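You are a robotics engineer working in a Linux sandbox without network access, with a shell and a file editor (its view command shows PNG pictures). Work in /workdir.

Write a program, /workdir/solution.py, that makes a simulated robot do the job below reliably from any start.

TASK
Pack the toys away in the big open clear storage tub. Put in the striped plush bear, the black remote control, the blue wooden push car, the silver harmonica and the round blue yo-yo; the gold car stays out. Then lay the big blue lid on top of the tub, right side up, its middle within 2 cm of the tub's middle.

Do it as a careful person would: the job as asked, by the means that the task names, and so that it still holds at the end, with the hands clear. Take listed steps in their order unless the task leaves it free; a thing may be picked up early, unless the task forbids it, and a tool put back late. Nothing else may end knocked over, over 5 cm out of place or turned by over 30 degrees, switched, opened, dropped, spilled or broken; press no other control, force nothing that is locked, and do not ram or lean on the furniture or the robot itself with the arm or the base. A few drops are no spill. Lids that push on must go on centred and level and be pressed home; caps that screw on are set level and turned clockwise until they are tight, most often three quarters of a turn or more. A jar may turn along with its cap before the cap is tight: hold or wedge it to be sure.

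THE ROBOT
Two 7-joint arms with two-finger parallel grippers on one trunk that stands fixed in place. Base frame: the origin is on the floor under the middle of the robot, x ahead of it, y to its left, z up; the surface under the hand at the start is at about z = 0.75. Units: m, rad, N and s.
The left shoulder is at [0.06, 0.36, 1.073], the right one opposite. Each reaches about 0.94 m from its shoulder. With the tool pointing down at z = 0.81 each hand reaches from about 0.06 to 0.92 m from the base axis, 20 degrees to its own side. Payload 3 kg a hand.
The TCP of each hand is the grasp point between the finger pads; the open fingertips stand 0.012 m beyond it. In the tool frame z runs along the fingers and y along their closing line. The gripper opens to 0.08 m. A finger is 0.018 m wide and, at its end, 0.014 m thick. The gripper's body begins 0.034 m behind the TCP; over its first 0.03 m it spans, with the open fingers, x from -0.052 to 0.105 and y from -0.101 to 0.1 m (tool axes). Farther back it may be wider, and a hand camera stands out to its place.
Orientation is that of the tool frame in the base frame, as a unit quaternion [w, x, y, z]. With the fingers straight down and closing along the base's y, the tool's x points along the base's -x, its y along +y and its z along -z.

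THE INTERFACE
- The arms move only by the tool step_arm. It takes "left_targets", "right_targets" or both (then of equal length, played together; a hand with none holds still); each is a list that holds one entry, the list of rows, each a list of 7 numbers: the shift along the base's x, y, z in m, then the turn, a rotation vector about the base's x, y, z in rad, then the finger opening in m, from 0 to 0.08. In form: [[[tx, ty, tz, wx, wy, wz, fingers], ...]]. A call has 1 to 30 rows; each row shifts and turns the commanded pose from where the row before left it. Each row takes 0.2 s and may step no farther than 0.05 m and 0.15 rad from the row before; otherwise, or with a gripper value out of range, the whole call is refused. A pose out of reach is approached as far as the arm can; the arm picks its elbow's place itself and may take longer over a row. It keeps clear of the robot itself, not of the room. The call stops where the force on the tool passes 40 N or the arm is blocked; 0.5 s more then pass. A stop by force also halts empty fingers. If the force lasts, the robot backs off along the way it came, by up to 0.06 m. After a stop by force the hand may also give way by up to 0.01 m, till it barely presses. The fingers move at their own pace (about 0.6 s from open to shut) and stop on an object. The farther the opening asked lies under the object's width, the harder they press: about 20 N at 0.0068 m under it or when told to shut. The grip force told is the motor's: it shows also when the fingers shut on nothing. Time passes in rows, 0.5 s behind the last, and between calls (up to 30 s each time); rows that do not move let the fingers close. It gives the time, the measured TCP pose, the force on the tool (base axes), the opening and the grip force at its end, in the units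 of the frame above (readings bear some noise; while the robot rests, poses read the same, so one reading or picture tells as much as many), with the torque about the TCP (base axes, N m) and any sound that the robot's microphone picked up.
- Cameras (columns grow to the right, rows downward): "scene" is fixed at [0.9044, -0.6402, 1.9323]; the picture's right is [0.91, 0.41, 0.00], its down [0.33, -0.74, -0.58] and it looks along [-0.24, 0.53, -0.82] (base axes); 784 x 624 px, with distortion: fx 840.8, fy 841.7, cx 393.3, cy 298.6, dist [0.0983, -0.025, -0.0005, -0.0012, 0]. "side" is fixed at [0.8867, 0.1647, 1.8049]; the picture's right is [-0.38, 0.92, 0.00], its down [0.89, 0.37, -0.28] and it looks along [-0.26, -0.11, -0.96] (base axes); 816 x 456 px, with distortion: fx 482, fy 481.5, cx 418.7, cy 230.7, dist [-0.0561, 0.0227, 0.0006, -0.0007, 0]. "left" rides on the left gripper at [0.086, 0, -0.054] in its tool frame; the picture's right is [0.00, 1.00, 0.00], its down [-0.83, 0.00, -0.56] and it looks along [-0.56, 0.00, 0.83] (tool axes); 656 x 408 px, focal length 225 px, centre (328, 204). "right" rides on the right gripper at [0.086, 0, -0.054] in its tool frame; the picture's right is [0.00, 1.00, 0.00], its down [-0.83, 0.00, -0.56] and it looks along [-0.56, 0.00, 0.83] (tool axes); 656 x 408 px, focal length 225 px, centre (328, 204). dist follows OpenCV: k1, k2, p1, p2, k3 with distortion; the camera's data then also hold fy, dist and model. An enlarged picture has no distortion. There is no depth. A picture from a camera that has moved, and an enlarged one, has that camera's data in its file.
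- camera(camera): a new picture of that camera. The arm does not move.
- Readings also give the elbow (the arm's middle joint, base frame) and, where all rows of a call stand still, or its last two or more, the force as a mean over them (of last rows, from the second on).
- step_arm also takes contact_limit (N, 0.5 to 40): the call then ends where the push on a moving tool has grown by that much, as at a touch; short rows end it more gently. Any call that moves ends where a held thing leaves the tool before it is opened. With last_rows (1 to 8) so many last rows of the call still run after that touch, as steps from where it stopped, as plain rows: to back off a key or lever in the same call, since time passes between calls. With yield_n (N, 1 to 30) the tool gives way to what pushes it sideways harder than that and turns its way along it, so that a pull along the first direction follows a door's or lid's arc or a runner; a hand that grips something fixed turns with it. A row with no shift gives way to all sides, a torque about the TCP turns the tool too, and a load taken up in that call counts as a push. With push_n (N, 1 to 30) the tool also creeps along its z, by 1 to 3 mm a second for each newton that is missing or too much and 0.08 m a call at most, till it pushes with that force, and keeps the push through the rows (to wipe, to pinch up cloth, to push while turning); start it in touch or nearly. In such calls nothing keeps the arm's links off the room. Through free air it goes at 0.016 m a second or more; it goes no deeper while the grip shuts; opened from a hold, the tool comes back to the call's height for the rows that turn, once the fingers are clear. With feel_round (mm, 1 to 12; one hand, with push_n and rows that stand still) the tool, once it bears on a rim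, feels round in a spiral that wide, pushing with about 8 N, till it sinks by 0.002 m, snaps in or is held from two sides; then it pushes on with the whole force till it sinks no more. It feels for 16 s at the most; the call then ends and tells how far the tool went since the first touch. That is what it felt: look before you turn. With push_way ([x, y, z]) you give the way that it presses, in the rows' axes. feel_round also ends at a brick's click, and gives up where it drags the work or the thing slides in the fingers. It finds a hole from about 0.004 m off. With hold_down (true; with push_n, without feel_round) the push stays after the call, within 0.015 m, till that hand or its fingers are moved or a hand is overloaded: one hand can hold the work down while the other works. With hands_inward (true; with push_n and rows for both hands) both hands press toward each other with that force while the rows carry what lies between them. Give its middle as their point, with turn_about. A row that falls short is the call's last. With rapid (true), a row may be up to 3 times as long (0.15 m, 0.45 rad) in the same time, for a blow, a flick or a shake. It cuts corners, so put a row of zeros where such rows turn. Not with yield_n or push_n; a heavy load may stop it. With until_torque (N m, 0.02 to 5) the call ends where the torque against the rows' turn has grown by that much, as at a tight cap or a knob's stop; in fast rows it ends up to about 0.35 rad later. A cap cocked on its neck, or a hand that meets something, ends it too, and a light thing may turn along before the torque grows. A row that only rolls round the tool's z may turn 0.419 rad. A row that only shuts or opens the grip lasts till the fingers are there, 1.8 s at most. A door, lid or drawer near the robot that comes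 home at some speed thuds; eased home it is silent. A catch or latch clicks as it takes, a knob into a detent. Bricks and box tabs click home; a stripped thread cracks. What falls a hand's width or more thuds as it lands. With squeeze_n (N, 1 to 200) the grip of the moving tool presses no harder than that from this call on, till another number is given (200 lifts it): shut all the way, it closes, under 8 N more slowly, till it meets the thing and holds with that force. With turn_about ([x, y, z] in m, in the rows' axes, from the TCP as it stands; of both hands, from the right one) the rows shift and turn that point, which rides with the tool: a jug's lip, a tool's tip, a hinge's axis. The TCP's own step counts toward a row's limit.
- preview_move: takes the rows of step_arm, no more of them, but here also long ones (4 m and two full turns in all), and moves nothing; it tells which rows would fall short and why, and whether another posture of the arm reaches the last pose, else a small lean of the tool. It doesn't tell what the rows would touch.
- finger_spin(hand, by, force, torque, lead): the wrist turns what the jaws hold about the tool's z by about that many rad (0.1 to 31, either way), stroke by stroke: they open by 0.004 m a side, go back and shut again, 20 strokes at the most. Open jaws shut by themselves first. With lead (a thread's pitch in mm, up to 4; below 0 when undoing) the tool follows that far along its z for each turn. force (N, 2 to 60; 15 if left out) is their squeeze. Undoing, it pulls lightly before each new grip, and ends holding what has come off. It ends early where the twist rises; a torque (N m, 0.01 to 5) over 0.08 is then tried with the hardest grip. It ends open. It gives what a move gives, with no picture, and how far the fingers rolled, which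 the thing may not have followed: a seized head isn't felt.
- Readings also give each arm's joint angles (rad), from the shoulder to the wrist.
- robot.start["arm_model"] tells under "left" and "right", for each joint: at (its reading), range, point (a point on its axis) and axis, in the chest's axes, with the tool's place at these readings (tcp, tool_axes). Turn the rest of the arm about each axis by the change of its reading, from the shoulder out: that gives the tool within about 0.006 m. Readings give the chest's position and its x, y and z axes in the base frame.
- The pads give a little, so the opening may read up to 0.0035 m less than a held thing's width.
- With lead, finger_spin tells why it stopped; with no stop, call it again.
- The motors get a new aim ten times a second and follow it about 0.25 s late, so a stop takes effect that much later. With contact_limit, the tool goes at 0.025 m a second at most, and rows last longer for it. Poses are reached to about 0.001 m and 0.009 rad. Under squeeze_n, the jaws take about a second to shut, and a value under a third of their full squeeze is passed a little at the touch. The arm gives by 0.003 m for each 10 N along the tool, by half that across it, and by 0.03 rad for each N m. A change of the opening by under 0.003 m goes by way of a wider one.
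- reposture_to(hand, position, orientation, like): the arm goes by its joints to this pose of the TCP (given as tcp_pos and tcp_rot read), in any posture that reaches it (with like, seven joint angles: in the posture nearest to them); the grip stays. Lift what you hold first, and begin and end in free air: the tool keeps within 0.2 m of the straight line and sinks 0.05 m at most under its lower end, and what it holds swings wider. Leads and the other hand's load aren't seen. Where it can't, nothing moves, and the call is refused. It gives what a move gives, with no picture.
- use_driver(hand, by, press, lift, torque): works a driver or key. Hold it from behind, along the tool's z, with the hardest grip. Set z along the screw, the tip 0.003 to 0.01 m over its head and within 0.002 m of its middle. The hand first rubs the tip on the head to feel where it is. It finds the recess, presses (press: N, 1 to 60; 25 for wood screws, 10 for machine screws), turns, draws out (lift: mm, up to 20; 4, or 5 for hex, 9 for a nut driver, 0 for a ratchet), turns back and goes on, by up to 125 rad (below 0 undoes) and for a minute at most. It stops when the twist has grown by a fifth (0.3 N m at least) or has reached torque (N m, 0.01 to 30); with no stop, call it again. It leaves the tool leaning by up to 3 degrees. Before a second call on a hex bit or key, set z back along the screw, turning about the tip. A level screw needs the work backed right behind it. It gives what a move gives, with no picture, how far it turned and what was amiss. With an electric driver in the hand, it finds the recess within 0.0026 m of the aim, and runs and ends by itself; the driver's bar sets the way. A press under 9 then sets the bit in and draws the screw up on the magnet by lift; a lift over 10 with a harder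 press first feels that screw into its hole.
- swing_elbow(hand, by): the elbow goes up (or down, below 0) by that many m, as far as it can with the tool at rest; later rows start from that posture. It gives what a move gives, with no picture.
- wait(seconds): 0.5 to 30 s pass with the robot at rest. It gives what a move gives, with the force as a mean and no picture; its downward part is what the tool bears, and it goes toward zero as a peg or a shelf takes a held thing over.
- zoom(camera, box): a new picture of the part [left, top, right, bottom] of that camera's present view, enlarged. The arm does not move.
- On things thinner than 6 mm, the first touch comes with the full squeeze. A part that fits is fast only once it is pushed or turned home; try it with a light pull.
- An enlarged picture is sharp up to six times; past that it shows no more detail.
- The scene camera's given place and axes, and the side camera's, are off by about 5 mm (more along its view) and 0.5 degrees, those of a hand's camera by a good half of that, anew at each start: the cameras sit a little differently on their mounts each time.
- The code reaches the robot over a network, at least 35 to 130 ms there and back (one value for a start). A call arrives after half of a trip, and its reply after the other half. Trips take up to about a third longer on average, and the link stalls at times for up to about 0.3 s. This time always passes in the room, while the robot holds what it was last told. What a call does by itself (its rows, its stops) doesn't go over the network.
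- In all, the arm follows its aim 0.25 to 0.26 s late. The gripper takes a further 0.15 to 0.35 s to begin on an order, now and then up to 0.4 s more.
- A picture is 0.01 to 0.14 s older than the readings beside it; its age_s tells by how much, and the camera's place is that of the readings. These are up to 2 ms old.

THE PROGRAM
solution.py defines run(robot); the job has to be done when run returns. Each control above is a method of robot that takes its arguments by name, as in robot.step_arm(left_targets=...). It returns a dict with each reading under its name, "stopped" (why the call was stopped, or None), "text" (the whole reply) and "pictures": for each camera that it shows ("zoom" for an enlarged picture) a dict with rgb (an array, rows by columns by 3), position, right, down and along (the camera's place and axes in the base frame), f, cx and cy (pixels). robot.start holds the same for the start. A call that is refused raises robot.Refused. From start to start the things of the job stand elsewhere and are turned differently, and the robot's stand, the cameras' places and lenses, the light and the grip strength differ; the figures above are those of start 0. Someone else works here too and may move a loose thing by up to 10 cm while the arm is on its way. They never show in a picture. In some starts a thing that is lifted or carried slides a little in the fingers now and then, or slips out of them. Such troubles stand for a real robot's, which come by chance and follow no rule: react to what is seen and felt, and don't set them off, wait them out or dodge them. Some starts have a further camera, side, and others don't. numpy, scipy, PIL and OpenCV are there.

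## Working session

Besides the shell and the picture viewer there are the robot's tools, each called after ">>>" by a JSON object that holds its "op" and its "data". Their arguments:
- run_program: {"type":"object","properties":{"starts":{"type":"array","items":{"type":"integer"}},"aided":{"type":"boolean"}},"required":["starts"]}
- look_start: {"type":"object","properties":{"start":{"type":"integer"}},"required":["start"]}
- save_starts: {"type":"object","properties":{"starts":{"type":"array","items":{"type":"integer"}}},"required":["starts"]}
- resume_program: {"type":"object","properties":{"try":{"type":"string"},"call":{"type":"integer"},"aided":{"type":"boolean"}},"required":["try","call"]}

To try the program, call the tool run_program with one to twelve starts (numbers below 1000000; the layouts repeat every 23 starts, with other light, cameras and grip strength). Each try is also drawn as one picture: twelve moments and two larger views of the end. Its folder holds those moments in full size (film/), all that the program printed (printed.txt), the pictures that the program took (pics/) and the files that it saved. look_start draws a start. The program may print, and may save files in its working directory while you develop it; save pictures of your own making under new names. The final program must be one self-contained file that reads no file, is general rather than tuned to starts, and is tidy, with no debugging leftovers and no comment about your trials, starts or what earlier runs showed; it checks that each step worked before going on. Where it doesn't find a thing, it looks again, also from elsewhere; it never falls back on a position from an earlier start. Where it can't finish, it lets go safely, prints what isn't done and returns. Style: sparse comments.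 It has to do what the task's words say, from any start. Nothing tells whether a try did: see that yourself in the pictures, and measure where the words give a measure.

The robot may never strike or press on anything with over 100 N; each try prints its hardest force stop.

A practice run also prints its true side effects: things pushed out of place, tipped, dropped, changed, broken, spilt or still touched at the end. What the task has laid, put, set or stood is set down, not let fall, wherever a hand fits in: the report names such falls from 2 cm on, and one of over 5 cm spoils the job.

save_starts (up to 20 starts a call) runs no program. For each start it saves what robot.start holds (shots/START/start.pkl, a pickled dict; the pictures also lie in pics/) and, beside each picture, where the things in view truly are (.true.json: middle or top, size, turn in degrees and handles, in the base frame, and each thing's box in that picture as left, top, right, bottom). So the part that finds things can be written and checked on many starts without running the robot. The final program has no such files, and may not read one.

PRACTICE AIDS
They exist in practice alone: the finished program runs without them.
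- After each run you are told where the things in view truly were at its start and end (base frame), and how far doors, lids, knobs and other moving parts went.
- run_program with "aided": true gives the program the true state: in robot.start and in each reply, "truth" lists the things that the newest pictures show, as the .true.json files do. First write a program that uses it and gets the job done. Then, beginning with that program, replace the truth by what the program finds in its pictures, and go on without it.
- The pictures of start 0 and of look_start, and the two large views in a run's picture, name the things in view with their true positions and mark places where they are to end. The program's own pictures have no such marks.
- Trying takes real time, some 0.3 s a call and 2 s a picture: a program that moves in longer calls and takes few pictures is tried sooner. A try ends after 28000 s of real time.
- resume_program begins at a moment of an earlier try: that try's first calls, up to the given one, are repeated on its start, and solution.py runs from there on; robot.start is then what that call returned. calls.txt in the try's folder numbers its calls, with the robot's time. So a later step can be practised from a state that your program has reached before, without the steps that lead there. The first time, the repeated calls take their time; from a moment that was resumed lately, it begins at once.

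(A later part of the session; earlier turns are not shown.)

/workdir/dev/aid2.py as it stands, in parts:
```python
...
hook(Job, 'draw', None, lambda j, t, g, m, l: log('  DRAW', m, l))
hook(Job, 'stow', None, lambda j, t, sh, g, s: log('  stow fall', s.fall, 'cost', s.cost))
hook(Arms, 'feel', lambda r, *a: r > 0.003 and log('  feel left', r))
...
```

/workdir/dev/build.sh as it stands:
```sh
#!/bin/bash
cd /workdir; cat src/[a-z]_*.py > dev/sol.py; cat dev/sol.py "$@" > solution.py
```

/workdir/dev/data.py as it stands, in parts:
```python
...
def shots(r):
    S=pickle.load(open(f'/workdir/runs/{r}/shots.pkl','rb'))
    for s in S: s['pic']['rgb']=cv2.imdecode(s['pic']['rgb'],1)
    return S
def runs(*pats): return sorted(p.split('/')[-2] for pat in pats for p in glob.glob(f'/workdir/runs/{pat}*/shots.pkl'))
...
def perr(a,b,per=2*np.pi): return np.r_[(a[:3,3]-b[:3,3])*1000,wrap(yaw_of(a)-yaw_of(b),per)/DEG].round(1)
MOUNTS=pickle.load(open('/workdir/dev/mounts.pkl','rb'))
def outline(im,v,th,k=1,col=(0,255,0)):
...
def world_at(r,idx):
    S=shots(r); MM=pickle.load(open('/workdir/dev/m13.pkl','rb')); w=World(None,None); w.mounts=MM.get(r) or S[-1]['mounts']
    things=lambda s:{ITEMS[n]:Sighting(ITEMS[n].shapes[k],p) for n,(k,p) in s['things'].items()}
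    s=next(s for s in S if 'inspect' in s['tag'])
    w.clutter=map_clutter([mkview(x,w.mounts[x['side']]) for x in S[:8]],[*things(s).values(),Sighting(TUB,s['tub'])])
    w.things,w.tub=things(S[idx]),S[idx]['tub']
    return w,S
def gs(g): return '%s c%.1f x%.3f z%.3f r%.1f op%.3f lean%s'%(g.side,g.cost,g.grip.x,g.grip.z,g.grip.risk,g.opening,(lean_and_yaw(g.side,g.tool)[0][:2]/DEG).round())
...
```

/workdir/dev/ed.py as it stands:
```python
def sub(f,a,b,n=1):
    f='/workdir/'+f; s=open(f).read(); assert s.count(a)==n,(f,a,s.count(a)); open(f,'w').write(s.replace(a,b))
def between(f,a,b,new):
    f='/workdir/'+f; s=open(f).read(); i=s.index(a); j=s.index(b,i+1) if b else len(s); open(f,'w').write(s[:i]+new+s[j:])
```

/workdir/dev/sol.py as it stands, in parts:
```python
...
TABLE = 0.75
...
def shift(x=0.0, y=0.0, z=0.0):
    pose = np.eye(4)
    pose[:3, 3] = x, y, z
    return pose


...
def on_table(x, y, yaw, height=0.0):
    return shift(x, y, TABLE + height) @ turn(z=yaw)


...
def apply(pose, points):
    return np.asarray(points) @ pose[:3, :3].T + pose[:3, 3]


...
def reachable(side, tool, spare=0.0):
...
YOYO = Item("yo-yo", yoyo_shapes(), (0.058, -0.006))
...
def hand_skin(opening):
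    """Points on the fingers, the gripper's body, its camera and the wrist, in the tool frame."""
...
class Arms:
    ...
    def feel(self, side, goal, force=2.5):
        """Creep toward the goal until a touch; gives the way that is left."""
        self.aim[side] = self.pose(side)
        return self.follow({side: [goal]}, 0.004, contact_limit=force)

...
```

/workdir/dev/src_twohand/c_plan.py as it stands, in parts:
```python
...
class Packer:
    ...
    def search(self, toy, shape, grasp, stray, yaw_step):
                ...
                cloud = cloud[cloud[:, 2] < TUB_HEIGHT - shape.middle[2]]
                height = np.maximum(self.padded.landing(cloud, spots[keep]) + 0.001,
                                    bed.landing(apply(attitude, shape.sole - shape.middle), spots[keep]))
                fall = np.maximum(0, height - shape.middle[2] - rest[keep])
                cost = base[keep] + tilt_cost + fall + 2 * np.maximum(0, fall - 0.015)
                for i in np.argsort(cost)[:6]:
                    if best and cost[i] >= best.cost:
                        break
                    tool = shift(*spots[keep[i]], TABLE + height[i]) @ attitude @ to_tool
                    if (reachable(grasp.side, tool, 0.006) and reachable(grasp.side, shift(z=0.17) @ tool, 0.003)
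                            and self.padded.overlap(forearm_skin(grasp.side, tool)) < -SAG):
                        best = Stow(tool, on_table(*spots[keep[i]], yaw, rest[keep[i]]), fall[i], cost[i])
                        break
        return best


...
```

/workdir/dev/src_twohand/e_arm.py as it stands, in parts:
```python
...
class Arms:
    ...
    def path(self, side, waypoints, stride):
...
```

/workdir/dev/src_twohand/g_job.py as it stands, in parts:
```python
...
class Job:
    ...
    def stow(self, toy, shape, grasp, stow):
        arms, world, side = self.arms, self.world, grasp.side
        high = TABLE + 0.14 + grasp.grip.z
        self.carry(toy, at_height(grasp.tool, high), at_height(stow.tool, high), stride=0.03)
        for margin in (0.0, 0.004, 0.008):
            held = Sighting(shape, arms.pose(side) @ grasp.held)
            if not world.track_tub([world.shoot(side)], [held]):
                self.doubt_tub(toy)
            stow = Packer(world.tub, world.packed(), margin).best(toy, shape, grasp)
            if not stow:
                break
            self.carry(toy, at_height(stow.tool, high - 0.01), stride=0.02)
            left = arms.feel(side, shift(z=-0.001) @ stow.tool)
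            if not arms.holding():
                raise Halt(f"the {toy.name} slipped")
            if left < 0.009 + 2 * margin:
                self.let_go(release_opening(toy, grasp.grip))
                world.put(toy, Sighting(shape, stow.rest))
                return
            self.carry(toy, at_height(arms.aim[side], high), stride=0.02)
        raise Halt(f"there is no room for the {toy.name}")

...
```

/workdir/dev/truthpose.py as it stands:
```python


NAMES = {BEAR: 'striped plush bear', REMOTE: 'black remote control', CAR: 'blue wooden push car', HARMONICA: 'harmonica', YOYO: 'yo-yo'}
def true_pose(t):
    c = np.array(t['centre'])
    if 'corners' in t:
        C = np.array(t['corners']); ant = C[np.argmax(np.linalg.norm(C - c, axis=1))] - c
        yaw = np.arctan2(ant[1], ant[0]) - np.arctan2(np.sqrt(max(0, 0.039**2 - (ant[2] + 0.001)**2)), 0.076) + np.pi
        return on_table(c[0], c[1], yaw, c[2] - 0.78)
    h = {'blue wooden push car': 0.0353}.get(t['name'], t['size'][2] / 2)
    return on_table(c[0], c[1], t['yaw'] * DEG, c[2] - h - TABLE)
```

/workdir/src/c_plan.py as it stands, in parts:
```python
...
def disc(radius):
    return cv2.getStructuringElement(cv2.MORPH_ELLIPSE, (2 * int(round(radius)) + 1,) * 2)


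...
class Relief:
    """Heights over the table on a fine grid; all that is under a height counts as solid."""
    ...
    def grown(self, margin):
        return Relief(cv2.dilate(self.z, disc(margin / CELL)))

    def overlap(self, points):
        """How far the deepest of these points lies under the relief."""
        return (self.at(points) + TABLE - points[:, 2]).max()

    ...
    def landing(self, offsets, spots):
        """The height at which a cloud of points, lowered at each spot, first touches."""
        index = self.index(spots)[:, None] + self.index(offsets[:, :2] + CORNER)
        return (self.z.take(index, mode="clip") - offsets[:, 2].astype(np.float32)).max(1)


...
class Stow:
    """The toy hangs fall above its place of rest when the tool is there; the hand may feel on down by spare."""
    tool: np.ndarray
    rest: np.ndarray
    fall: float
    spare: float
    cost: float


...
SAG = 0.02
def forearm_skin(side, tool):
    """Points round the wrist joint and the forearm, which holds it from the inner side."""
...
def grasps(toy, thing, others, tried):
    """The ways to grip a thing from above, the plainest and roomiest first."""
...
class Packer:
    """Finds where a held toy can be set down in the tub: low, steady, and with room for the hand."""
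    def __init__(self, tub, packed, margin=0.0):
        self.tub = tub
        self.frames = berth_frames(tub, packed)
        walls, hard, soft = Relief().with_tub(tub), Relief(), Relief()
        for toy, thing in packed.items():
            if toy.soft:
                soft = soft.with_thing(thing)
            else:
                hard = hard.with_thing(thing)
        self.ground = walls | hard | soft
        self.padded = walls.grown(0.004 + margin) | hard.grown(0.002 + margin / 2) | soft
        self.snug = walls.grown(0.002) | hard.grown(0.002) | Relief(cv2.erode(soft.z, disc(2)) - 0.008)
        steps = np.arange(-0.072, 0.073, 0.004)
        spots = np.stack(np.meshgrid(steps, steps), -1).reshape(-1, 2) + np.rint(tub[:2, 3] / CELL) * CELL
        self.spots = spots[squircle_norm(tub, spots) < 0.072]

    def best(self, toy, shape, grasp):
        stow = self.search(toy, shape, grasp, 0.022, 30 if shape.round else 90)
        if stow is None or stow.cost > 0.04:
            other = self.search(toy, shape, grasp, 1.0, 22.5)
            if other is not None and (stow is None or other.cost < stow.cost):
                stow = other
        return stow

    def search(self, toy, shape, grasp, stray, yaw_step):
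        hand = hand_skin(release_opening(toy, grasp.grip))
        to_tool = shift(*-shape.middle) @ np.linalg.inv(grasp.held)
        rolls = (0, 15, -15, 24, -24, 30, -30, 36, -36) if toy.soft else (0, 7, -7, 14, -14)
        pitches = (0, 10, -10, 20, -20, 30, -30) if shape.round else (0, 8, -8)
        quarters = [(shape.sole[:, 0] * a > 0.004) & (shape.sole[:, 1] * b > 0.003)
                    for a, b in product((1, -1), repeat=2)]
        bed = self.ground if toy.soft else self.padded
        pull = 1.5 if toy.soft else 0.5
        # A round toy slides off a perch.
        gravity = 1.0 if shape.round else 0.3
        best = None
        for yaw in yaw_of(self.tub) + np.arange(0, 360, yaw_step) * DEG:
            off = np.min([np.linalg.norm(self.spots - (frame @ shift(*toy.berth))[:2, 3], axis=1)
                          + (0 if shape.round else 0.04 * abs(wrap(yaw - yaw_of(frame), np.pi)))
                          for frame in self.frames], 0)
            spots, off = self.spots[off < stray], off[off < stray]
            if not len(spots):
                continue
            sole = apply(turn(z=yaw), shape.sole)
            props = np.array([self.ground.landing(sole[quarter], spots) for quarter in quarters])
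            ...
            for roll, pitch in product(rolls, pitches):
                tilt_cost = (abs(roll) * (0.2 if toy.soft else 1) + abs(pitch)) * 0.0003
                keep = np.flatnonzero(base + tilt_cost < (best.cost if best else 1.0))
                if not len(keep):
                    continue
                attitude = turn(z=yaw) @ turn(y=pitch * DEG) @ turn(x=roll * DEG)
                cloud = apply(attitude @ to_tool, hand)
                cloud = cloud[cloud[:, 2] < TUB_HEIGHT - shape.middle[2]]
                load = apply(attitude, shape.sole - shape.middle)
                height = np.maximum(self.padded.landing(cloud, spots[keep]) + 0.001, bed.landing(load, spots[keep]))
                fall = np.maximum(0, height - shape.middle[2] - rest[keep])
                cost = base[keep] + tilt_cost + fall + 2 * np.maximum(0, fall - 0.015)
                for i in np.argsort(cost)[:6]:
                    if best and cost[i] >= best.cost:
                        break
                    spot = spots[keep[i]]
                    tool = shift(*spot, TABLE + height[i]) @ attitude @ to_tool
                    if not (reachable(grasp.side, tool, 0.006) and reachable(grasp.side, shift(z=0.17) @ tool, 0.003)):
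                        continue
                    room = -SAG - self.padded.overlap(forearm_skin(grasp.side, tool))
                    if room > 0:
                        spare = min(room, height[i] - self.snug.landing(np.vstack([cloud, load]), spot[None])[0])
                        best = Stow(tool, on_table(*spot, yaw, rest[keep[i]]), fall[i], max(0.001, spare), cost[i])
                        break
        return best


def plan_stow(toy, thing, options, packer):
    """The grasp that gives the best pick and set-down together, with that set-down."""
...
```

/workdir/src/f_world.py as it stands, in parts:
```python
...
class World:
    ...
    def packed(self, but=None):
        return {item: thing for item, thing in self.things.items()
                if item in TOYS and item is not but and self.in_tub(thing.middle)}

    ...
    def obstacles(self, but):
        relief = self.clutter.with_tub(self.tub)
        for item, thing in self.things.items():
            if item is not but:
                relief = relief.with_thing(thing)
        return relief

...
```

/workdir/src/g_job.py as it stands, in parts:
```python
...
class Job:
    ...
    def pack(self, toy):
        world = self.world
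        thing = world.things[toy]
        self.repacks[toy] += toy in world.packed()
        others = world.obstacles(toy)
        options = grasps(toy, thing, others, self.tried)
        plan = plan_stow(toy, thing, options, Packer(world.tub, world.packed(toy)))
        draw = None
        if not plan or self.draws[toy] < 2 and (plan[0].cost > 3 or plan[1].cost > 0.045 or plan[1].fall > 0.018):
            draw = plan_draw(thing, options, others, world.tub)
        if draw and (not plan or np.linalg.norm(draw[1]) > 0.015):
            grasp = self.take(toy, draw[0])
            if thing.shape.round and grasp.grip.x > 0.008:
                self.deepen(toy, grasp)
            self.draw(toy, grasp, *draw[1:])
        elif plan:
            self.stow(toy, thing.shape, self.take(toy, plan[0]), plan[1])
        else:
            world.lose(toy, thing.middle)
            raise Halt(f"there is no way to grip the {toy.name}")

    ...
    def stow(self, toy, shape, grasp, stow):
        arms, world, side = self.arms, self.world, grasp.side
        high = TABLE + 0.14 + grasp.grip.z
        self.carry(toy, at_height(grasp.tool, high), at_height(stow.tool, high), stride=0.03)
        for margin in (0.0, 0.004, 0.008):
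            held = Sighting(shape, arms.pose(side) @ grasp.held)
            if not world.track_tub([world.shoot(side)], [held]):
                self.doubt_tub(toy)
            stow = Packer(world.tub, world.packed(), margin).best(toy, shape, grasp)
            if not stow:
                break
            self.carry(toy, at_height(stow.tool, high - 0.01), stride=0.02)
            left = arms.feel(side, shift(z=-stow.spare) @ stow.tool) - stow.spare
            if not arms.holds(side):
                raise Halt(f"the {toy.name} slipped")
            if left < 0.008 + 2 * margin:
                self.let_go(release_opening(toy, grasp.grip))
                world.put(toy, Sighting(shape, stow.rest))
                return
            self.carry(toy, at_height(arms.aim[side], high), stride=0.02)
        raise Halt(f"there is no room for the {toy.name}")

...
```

```bash
cd /workdir; python - <<'E'
import sys; sys.path.insert(0,'/workdir/dev')
from ed import *
sub('src/g_job.py',"plan[1].cost > 0.045 or plan[1].fall > 0.018):","plan[1].cost > 0.05 or plan[1].fall - plan[1].spare > 0.015):")
sub('dev/aid2.py',"'cost', s.cost))","'cost', s.cost, 'spare', s.spare, 'rest', s.rest[2, 3] - TABLE))")
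E
dev/build.sh; cat > /tmp/c.py <<'E'
import sys; sys.path.insert(0,'/workdir/dev')
from data import *
from multiprocessing import Pool
def one(r):
    S=pickle.load(open(f'/workdir/runs/{r}/shots.pkl','rb'))
    k=max(i for i,s in enumerate(S) if s['tag'].endswith('stow') and 'yo-yo' in s['lost'])
    w,S=world_at(r,k-1)
    th=w.things[YOYO]; t=time.time()
    plan=plan_stow(YOYO,th,grasps(YOYO,th,w.obstacles(YOYO),[]),Packer(w.tub,w.packed(YOYO)))
    if not plan: return r+' none'
    g,s=plan
    return '%-13s %s cost %.3f fall %.3f spare %.3f rest %.3f  %.0fs'%(r,gs(g),s.cost,s.fall,s.spare,s.rest[2,3]-TABLE,time.time()-t)
with Pool(2) as p: print('\n'.join(p.map(one,runs('016','018','020','034'))))
E
time python /tmp/c.py
```

```text
016_start12   left c0.6 x0.000 z0.029 r0.0 op0.079 lean[ 0. -0.] cost 0.029 fall 0.014 spare 0.004 rest 0.004  13s
016_start22   right c1.0 x0.000 z0.029 r0.0 op0.079 lean[-7. 14.] cost 0.036 fall 0.018 spare 0.010 rest 0.004  6s
016_start45   right c1.0 x0.000 z0.029 r0.0 op0.079 lean[-16.  -3.] cost 0.026 fall 0.015 spare 0.001 rest 0.004  5s
016_start62   right c0.5 x0.000 z0.029 r0.0 op0.079 lean[ 2. -8.] cost 0.047 fall 0.018 spare 0.002 rest 0.004  11s
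016_start80   left c0.0 x0.000 z0.029 r0.0 op0.079 lean[ 0. -0.] cost 0.027 fall 0.011 spare 0.005 rest 0.004  5s
016_start84   right c1.9 x0.000 z0.029 r0.0 op0.079 lean[  9. -29.] cost 0.019 fall 0.011 spare 0.001 rest 0.004  3s
016_start85   right c0.5 x0.000 z0.029 r0.0 op0.079 lean[-1. -8.] cost 0.032 fall 0.014 spare 0.001 rest 0.004  8s
016_start87   left c0.0 x0.000 z0.029 r0.0 op0.079 lean[ 0. -0.] cost 0.047 fall 0.019 spare 0.001 rest 0.004  8s
018_start105  left c0.5 x0.000 z0.029 r0.0 op0.079 lean[-2. -8.] cost 0.033 fall 0.014 spare 0.004 rest 0.004  5s
018_start106  left c1.5 x0.000 z0.029 r0.0 op0.079 lean[-23.   6.] cost 0.022 fall 0.015 spare 0.001 rest 0.004  5s
018_start107  right c1.9 x0.000 z0.029 r0.0 op0.079 lean[  6. -29.] cost 0.035 fall 0.015 spare 0.001 rest 0.007  3s
018_start109  left c1.5 x0.000 z0.029 r0.0 op0.079 lean[  1. -24.] cost 0.052 fall 0.014 spare 0.001 rest 0.016  4s
018_start112  left c1.9 x0.000 z0.029 r0.0 op0.079 lean[-12. -28.] cost 0.023 fall 0.015 spare 0.005 rest 0.004  4s
018_start113  right c0.5 x0.000 z0.029 r0.0 op0.079 lean[-8.  0.] cost 0.029 fall 0.014 spare 0.001 rest 0.004  5s
018_start116  left c0.0 x0.000 z0.029 r0.0 op0.079 lean[ 0. -0.] cost 0.037 fall 0.017 spare 0.001 rest 0.004  6s
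018_start99   left c0.0 x0.000 z0.029 r0.0 op0.079 lean[ 0. -0.] cost 0.051 fall 0.022 spare 0.001 rest 0.004  6s
020_start109  left c2.1 x0.000 z0.029 r0.0 op0.079 lean[-14. -31.] cost 0.023 fall 0.013 spare 0.002 rest 0.004  2s
020_start122  left c0.5 x0.000 z0.029 r0.0 op0.079 lean[ 3. -8.] cost 0.064 fall 0.016 spare 0.001 rest 0.014  5s
020_start131  right c0.0 x0.000 z0.029 r0.0 op0.079 lean[ 0. -0.] cost 0.041 fall 0.018 spare 0.008 rest 0.004  8s
020_start132  left c1.9 x0.000 z0.029 r0.0 op0.079 lean[-14. -26.] cost 0.023 fall 0.013 spare 0.001 rest 0.004  3s
020_start137  right c0.5 x0.000 z0.029 r0.0 op0.079 lean[-1.  8.] cost 0.052 fall 0.022 spare 0.001 rest 0.004  5s
020_start154  right c0.5 x0.000 z0.029 r0.0 op0.079 lean[1. 8.] cost 0.029 fall 0.015 spare 0.002 rest 0.004  7s
034_start106  left c1.0 x0.000 z0.029 r0.0 op0.079 lean[-15.   6.] cost 0.024 fall 0.010 spare 0.001 rest 0.004  5s
034_start113  right c1.5 x0.000 z0.029 r0.0 op0.079 lean[-22. -10.] cost 0.022 fall 0.015 spare 0.001 rest 0.004  5s
034_start122  left c1.5 x0.000 z0.029 r0.0 op0.079 lean[-11. -21.] cost 0.051 fall 0.021 spare 0.003 rest 0.007  2s
034_start154  left c0.0 x0.000 z0.029 r0.0 op0.079 lean[ 0. -0.] cost 0.041 fall 0.018 spare 0.003 rest 0.004  6s
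034_start22   right c0.5 x0.000 z0.029 r0.0 op0.079 lean[-4.  7.] cost 0.031 fall 0.012 spare 0.001 rest 0.004  4s
034_start247  left c0.5 x0.000 z0.029 r0.0 op0.079 lean[ 4. -7.] cost 0.046 fall 0.021 spare 0.001 rest 0.004  6s
034_start269  left c2.7 x0.000 z0.029 r0.0 op0.079 lean[-21. -27.] cost 0.025 fall 0.015 spare 0.002 rest 0.004  1s
034_start4    right c0.5 x0.000 z0.029 r0.0 op0.079 lean[-6.  6.] cost 0.031 fall 0.015 spare 0.003 rest 0.004  8s
034_start75   left c0.5 x0.000 z0.029 r0.0 op0.079 lean[-5.  6.] cost 0.028 fall 0.012 spare 0.003 rest 0.004  4s
034_start78   left c0.5 x0.000 z0.029 r0.0 op0.079 lean[-2.  8.] cost 0.029 fall 0.013 spare 0.001 rest 0.004  4s
034_start87   left c0.0 x0.000 z0.029 r0.0 op0.079 lean[ 0. -0.] cost 0.027 fall 0.013 spare 0.001 rest 0.004  4s
034_start88   left c2.7 x0.000 z0.029 r0.0 op0.079 lean[-22. -26.] cost 0.042 fall 0.017 spare 0.001 rest 0.007  5s
real	1m47.800s
user	3m15.986s
sys	0m2.646s
```

```bash
cd /workdir; cp dev/src_v1b/c_plan.py /tmp/c_v1b.py; cat > /tmp/e.py <<'E'
import sys; sys.path.insert(0,'/workdir/dev')
from ed import *
P='src/c_plan.py'
sub(P,'''    """The toy hangs fall above its place of rest when the tool is there; the hand may feel on down by spare."""
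''','')
sub(P,'''    spare: float
''','')
sub(P,'''        self.snug = walls.grown(0.002) | hard.grown(0.002) | Relief(cv2.erode(soft.z, disc(2)) - 0.008)
''','''        squashed = Relief(cv2.erode(soft.z, disc(2)) - 0.008)
        self.snug = walls.grown(0.002 + margin) | hard.grown(0.002 + margin / 2) | squashed
''')
between(P,"    def best(self, toy, shape, grasp):","        hand = hand_skin(release_opening",'''    def best(self, toy, shape, grasp):
        """Try the toy's berth with ample room round the hand, then with little, then the whole tub."""
        step = 30 if shape.round else 90
        stow = self.search(toy, shape, grasp, self.padded, 0.022, step)
        if not stow or stow.cost > 0.03:
            stow = self.search(toy, shape, grasp, self.snug, 0.022, step, stow)
        if not stow or stow.cost > 0.04:
            stow = self.search(toy, shape, grasp, self.padded, 1.0, 22.5, stow)
        return stow

    def search(self, toy, shape, grasp, bounds, stray, yaw_step, best=None):
''')
sub(P,"bed = self.ground if toy.soft else self.padded","bed = self.ground if toy.soft else bounds")
sub(P,'''        gravity = 1.0 if shape.round else 0.3
        best = None
''','''        gravity = 1.0 if shape.round else 0.3
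''')
sub(P,'''                load = apply(attitude, shape.sole - shape.middle)
                height = np.maximum(self.padded.landing(cloud, spots[keep]) + 0.001, bed.landing(load, spots[keep]))
''','''                height = np.maximum(bounds.landing(cloud, spots[keep]) + 0.001,
                                    bed.landing(apply(attitude, shape.sole - shape.middle), spots[keep]))
''')
between(P,'''                    spot = spots[keep[i]]''','''        return best


def plan_stow''','''                    tool = shift(*spots[keep[i]], TABLE + height[i]) @ attitude @ to_tool
                    if (reachable(grasp.side, tool, 0.006) and reachable(grasp.side, shift(z=0.17) @ tool, 0.003)
                            and self.padded.overlap(forearm_skin(grasp.side, tool)) < -SAG):
                        best = Stow(tool, on_table(*spots[keep[i]], yaw, rest[keep[i]]), fall[i], cost[i])
                        break
''')
sub('src/g_job.py',"left = arms.feel(side, shift(z=-stow.spare) @ stow.tool) - stow.spare","left = arms.feel(side, shift(z=-0.001) @ stow.tool)")
sub('src/g_job.py',"if left < 0.008 + 2 * margin:","if left < 0.009 + 2 * margin:")
sub('src/g_job.py',"plan[1].cost > 0.05 or plan[1].fall - plan[1].spare > 0.015):","plan[1].cost > 0.045 or plan[1].fall > 0.018):")
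sub('dev/aid2.py',"'spare', s.spare, ","")
E
python /tmp/e.py; diff /tmp/c_v1b.py src/c_plan.py; dev/build.sh; sed -i "s/ spare %.3f//; s/s.spare,//" /tmp/c.py; python /tmp/c.py
```

```text
183a184,185
>         squashed = Relief(cv2.erode(soft.z, disc(2)) - 0.008)
>         self.snug = walls.grown(0.002 + margin) | hard.grown(0.002 + margin / 2) | squashed
189,193c191,197
<         stow = self.search(toy, shape, grasp, 0.022, 30 if shape.round else 90)
<         if stow is None or stow.cost > 0.04:
<             other = self.search(toy, shape, grasp, 1.0, 22.5)
<             if other is not None and (stow is None or other.cost < stow.cost):
<                 stow = other
---
>         """Try the toy's berth with ample room round the hand, then with little, then the whole tub."""
>         step = 30 if shape.round else 90
>         stow = self.search(toy, shape, grasp, self.padded, 0.022, step)
>         if not stow or stow.cost > 0.03:
>             stow = self.search(toy, shape, grasp, self.snug, 0.022, step, stow)
>         if not stow or stow.cost > 0.04:
>             stow = self.search(toy, shape, grasp, self.padded, 1.0, 22.5, stow)
196c200
<     def search(self, toy, shape, grasp, stray, yaw_step):
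---
>     def search(self, toy, shape, grasp, bounds, stray, yaw_step, best=None):
203c207
<         bed = self.ground if toy.soft else self.padded
---
>         bed = self.ground if toy.soft else bounds
205c209,210
<         best = None
---
>         # A round toy slides off a perch.
>         gravity = 1.0 if shape.round else 0.3
217c222
<             base = 0.3 * rest + 0.5 * wobble + pull * off + 10 * np.maximum(0, top - HEADROOM)
---
>             base = gravity * rest + 0.5 * wobble + pull * off + 10 * np.maximum(0, top - HEADROOM)
226c231
<                 height = np.maximum(self.padded.landing(cloud, spots[keep]) + 0.001,
---
>                 height = np.maximum(bounds.landing(cloud, spots[keep]) + 0.001,
299c304
<     grip, opening = Grip(0.0, 0.017, 0.016, y=LID_BEAD), 0.04
---
>     grip, opening = Grip(0.0, 0.015, 0.016, y=LID_BEAD, leeway=0.009), 0.04
302c307
<         pinch = turn(z=edge * np.pi / 2) @ shift(0, grip.y, grip.z + 0.006 * abs(pitch)) @ turn(z=half_turn) @ turn(y=pitch) @ DOWN
---
>         pinch = turn(z=edge * np.pi / 2) @ shift(0, grip.y, grip.z + 0.01 * abs(pitch)) @ turn(z=half_turn) @ turn(y=pitch) @ DOWN
016_start12   left c0.5 x0.000 z0.029 r0.0 op0.079 lean[ 3. -7.] cost 0.022 fall 0.010 rest 0.004  7s
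016_start22   right c0.0 x0.000 z0.029 r0.0 op0.079 lean[ 0. -0.] cost 0.031 fall 0.015 rest 0.004  6s
016_start45   right c0.0 x0.000 z0.029 r0.0 op0.079 lean[ 0. -0.] cost 0.027 fall 0.012 rest 0.004  5s
016_start62   right c0.0 x0.000 z0.029 r0.0 op0.079 lean[ 0. -0.] cost 0.037 fall 0.014 rest 0.004  10s
016_start80   left c0.0 x0.000 z0.029 r0.0 op0.079 lean[ 0. -0.] cost 0.027 fall 0.011 rest 0.004  5s
016_start84   right c1.9 x0.000 z0.029 r0.0 op0.079 lean[  9. -29.] cost 0.019 fall 0.011 rest 0.004  3s
016_start85   right c0.5 x0.000 z0.029 r0.0 op0.079 lean[-1. -8.] cost 0.027 fall 0.013 rest 0.004  8s
016_start87   left c0.5 x0.000 z0.029 r0.0 op0.079 lean[ 7. -4.] cost 0.033 fall 0.015 rest 0.004  7s
018_start105  left c0.5 x0.000 z0.029 r0.0 op0.079 lean[-2. -8.] cost 0.031 fall 0.011 rest 0.004  6s
018_start106  left c0.0 x0.000 z0.029 r0.0 op0.079 lean[ 0. -0.] cost 0.027 fall 0.013 rest 0.004  6s
018_start107  right c1.9 x0.000 z0.029 r0.0 op0.079 lean[  6. -29.] cost 0.035 fall 0.015 rest 0.007  4s
018_start109  left c1.5 x0.000 z0.029 r0.0 op0.079 lean[  1. -24.] cost 0.049 fall 0.015 rest 0.016  5s
018_start112  left c1.9 x0.000 z0.029 r0.0 op0.079 lean[-12. -28.] cost 0.023 fall 0.015 rest 0.004  4s
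018_start113  right c0.0 x0.000 z0.029 r0.0 op0.079 lean[ 0. -0.] cost 0.025 fall 0.014 rest 0.004  6s
018_start116  left c0.0 x0.000 z0.029 r0.0 op0.079 lean[ 0. -0.] cost 0.029 fall 0.014 rest 0.004  6s
018_start99   left c0.5 x0.000 z0.029 r0.0 op0.079 lean[ 4. -7.] cost 0.023 fall 0.012 rest 0.004  4s
020_start109  left c1.5 x0.000 z0.029 r0.0 op0.079 lean[ -2. -24.] cost 0.029 fall 0.018 rest 0.004  3s
020_start122  left c1.5 x0.000 z0.029 r0.0 op0.079 lean[-24.   5.] cost 0.022 fall 0.012 rest 0.004  5s
020_start131  right c0.0 x0.000 z0.029 r0.0 op0.079 lean[ 0. -0.] cost 0.028 fall 0.011 rest 0.004  7s
020_start132  left c1.9 x0.000 z0.029 r0.0 op0.079 lean[-14. -26.] cost 0.023 fall 0.013 rest 0.004  3s
020_start137  right c1.0 x0.000 z0.029 r0.0 op0.079 lean[-2. 16.] cost 0.034 fall 0.017 rest 0.004  6s
020_start154  right c0.0 x0.000 z0.029 r0.0 op0.079 lean[ 0. -0.] cost 0.025 fall 0.008 rest 0.004  4s
034_start106  left c0.0 x0.000 z0.029 r0.0 op0.079 lean[ 0. -0.] cost 0.020 fall 0.005 rest 0.004  3s
034_start113  right c0.0 x0.000 z0.029 r0.0 op0.079 lean[ 0. -0.] cost 0.020 fall 0.009 rest 0.004  4s
034_start122  left c1.5 x0.000 z0.029 r0.0 op0.079 lean[-11. -21.] cost 0.033 fall 0.018 rest 0.004  2s
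034_start154  left c0.0 x0.000 z0.029 r0.0 op0.079 lean[ 0. -0.] cost 0.033 fall 0.014 rest 0.004  5s
034_start22   right c0.5 x0.000 z0.029 r0.0 op0.079 lean[-4.  7.] cost 0.026 fall 0.008 rest 0.004  4s
034_start247  left c1.9 x0.000 z0.029 r0.0 op0.079 lean[-29.   7.] cost 0.026 fall 0.015 rest 0.004  6s
034_start269  left c2.7 x0.000 z0.029 r0.0 op0.079 lean[-21. -27.] cost 0.025 fall 0.015 rest 0.004  1s
034_start4    right c0.0 x0.000 z0.029 r0.0 op0.079 lean[ 0. -0.] cost 0.027 fall 0.012 rest 0.004  9s
034_start75   left c0.0 x0.000 z0.029 r0.0 op0.079 lean[ 0. -0.] cost 0.024 fall 0.007 rest 0.004  3s
034_start78   left c0.0 x0.000 z0.029 r0.0 op0.079 lean[ 0. -0.] cost 0.019 fall 0.004 rest 0.004  3s
034_start87   left c0.0 x0.000 z0.029 r0.0 op0.079 lean[ 0. -0.] cost 0.027 fall 0.013 rest 0.004  4s
034_start88   left c3.1 x0.000 z0.029 r0.0 op0.067 lean[-19. -33.] cost 0.023 fall 0.015 rest 0.004  5s
```

```bash
cd /workdir; dev/build.sh dev/truthpose.py dev/aid2.py
```

```text
(no output)
```

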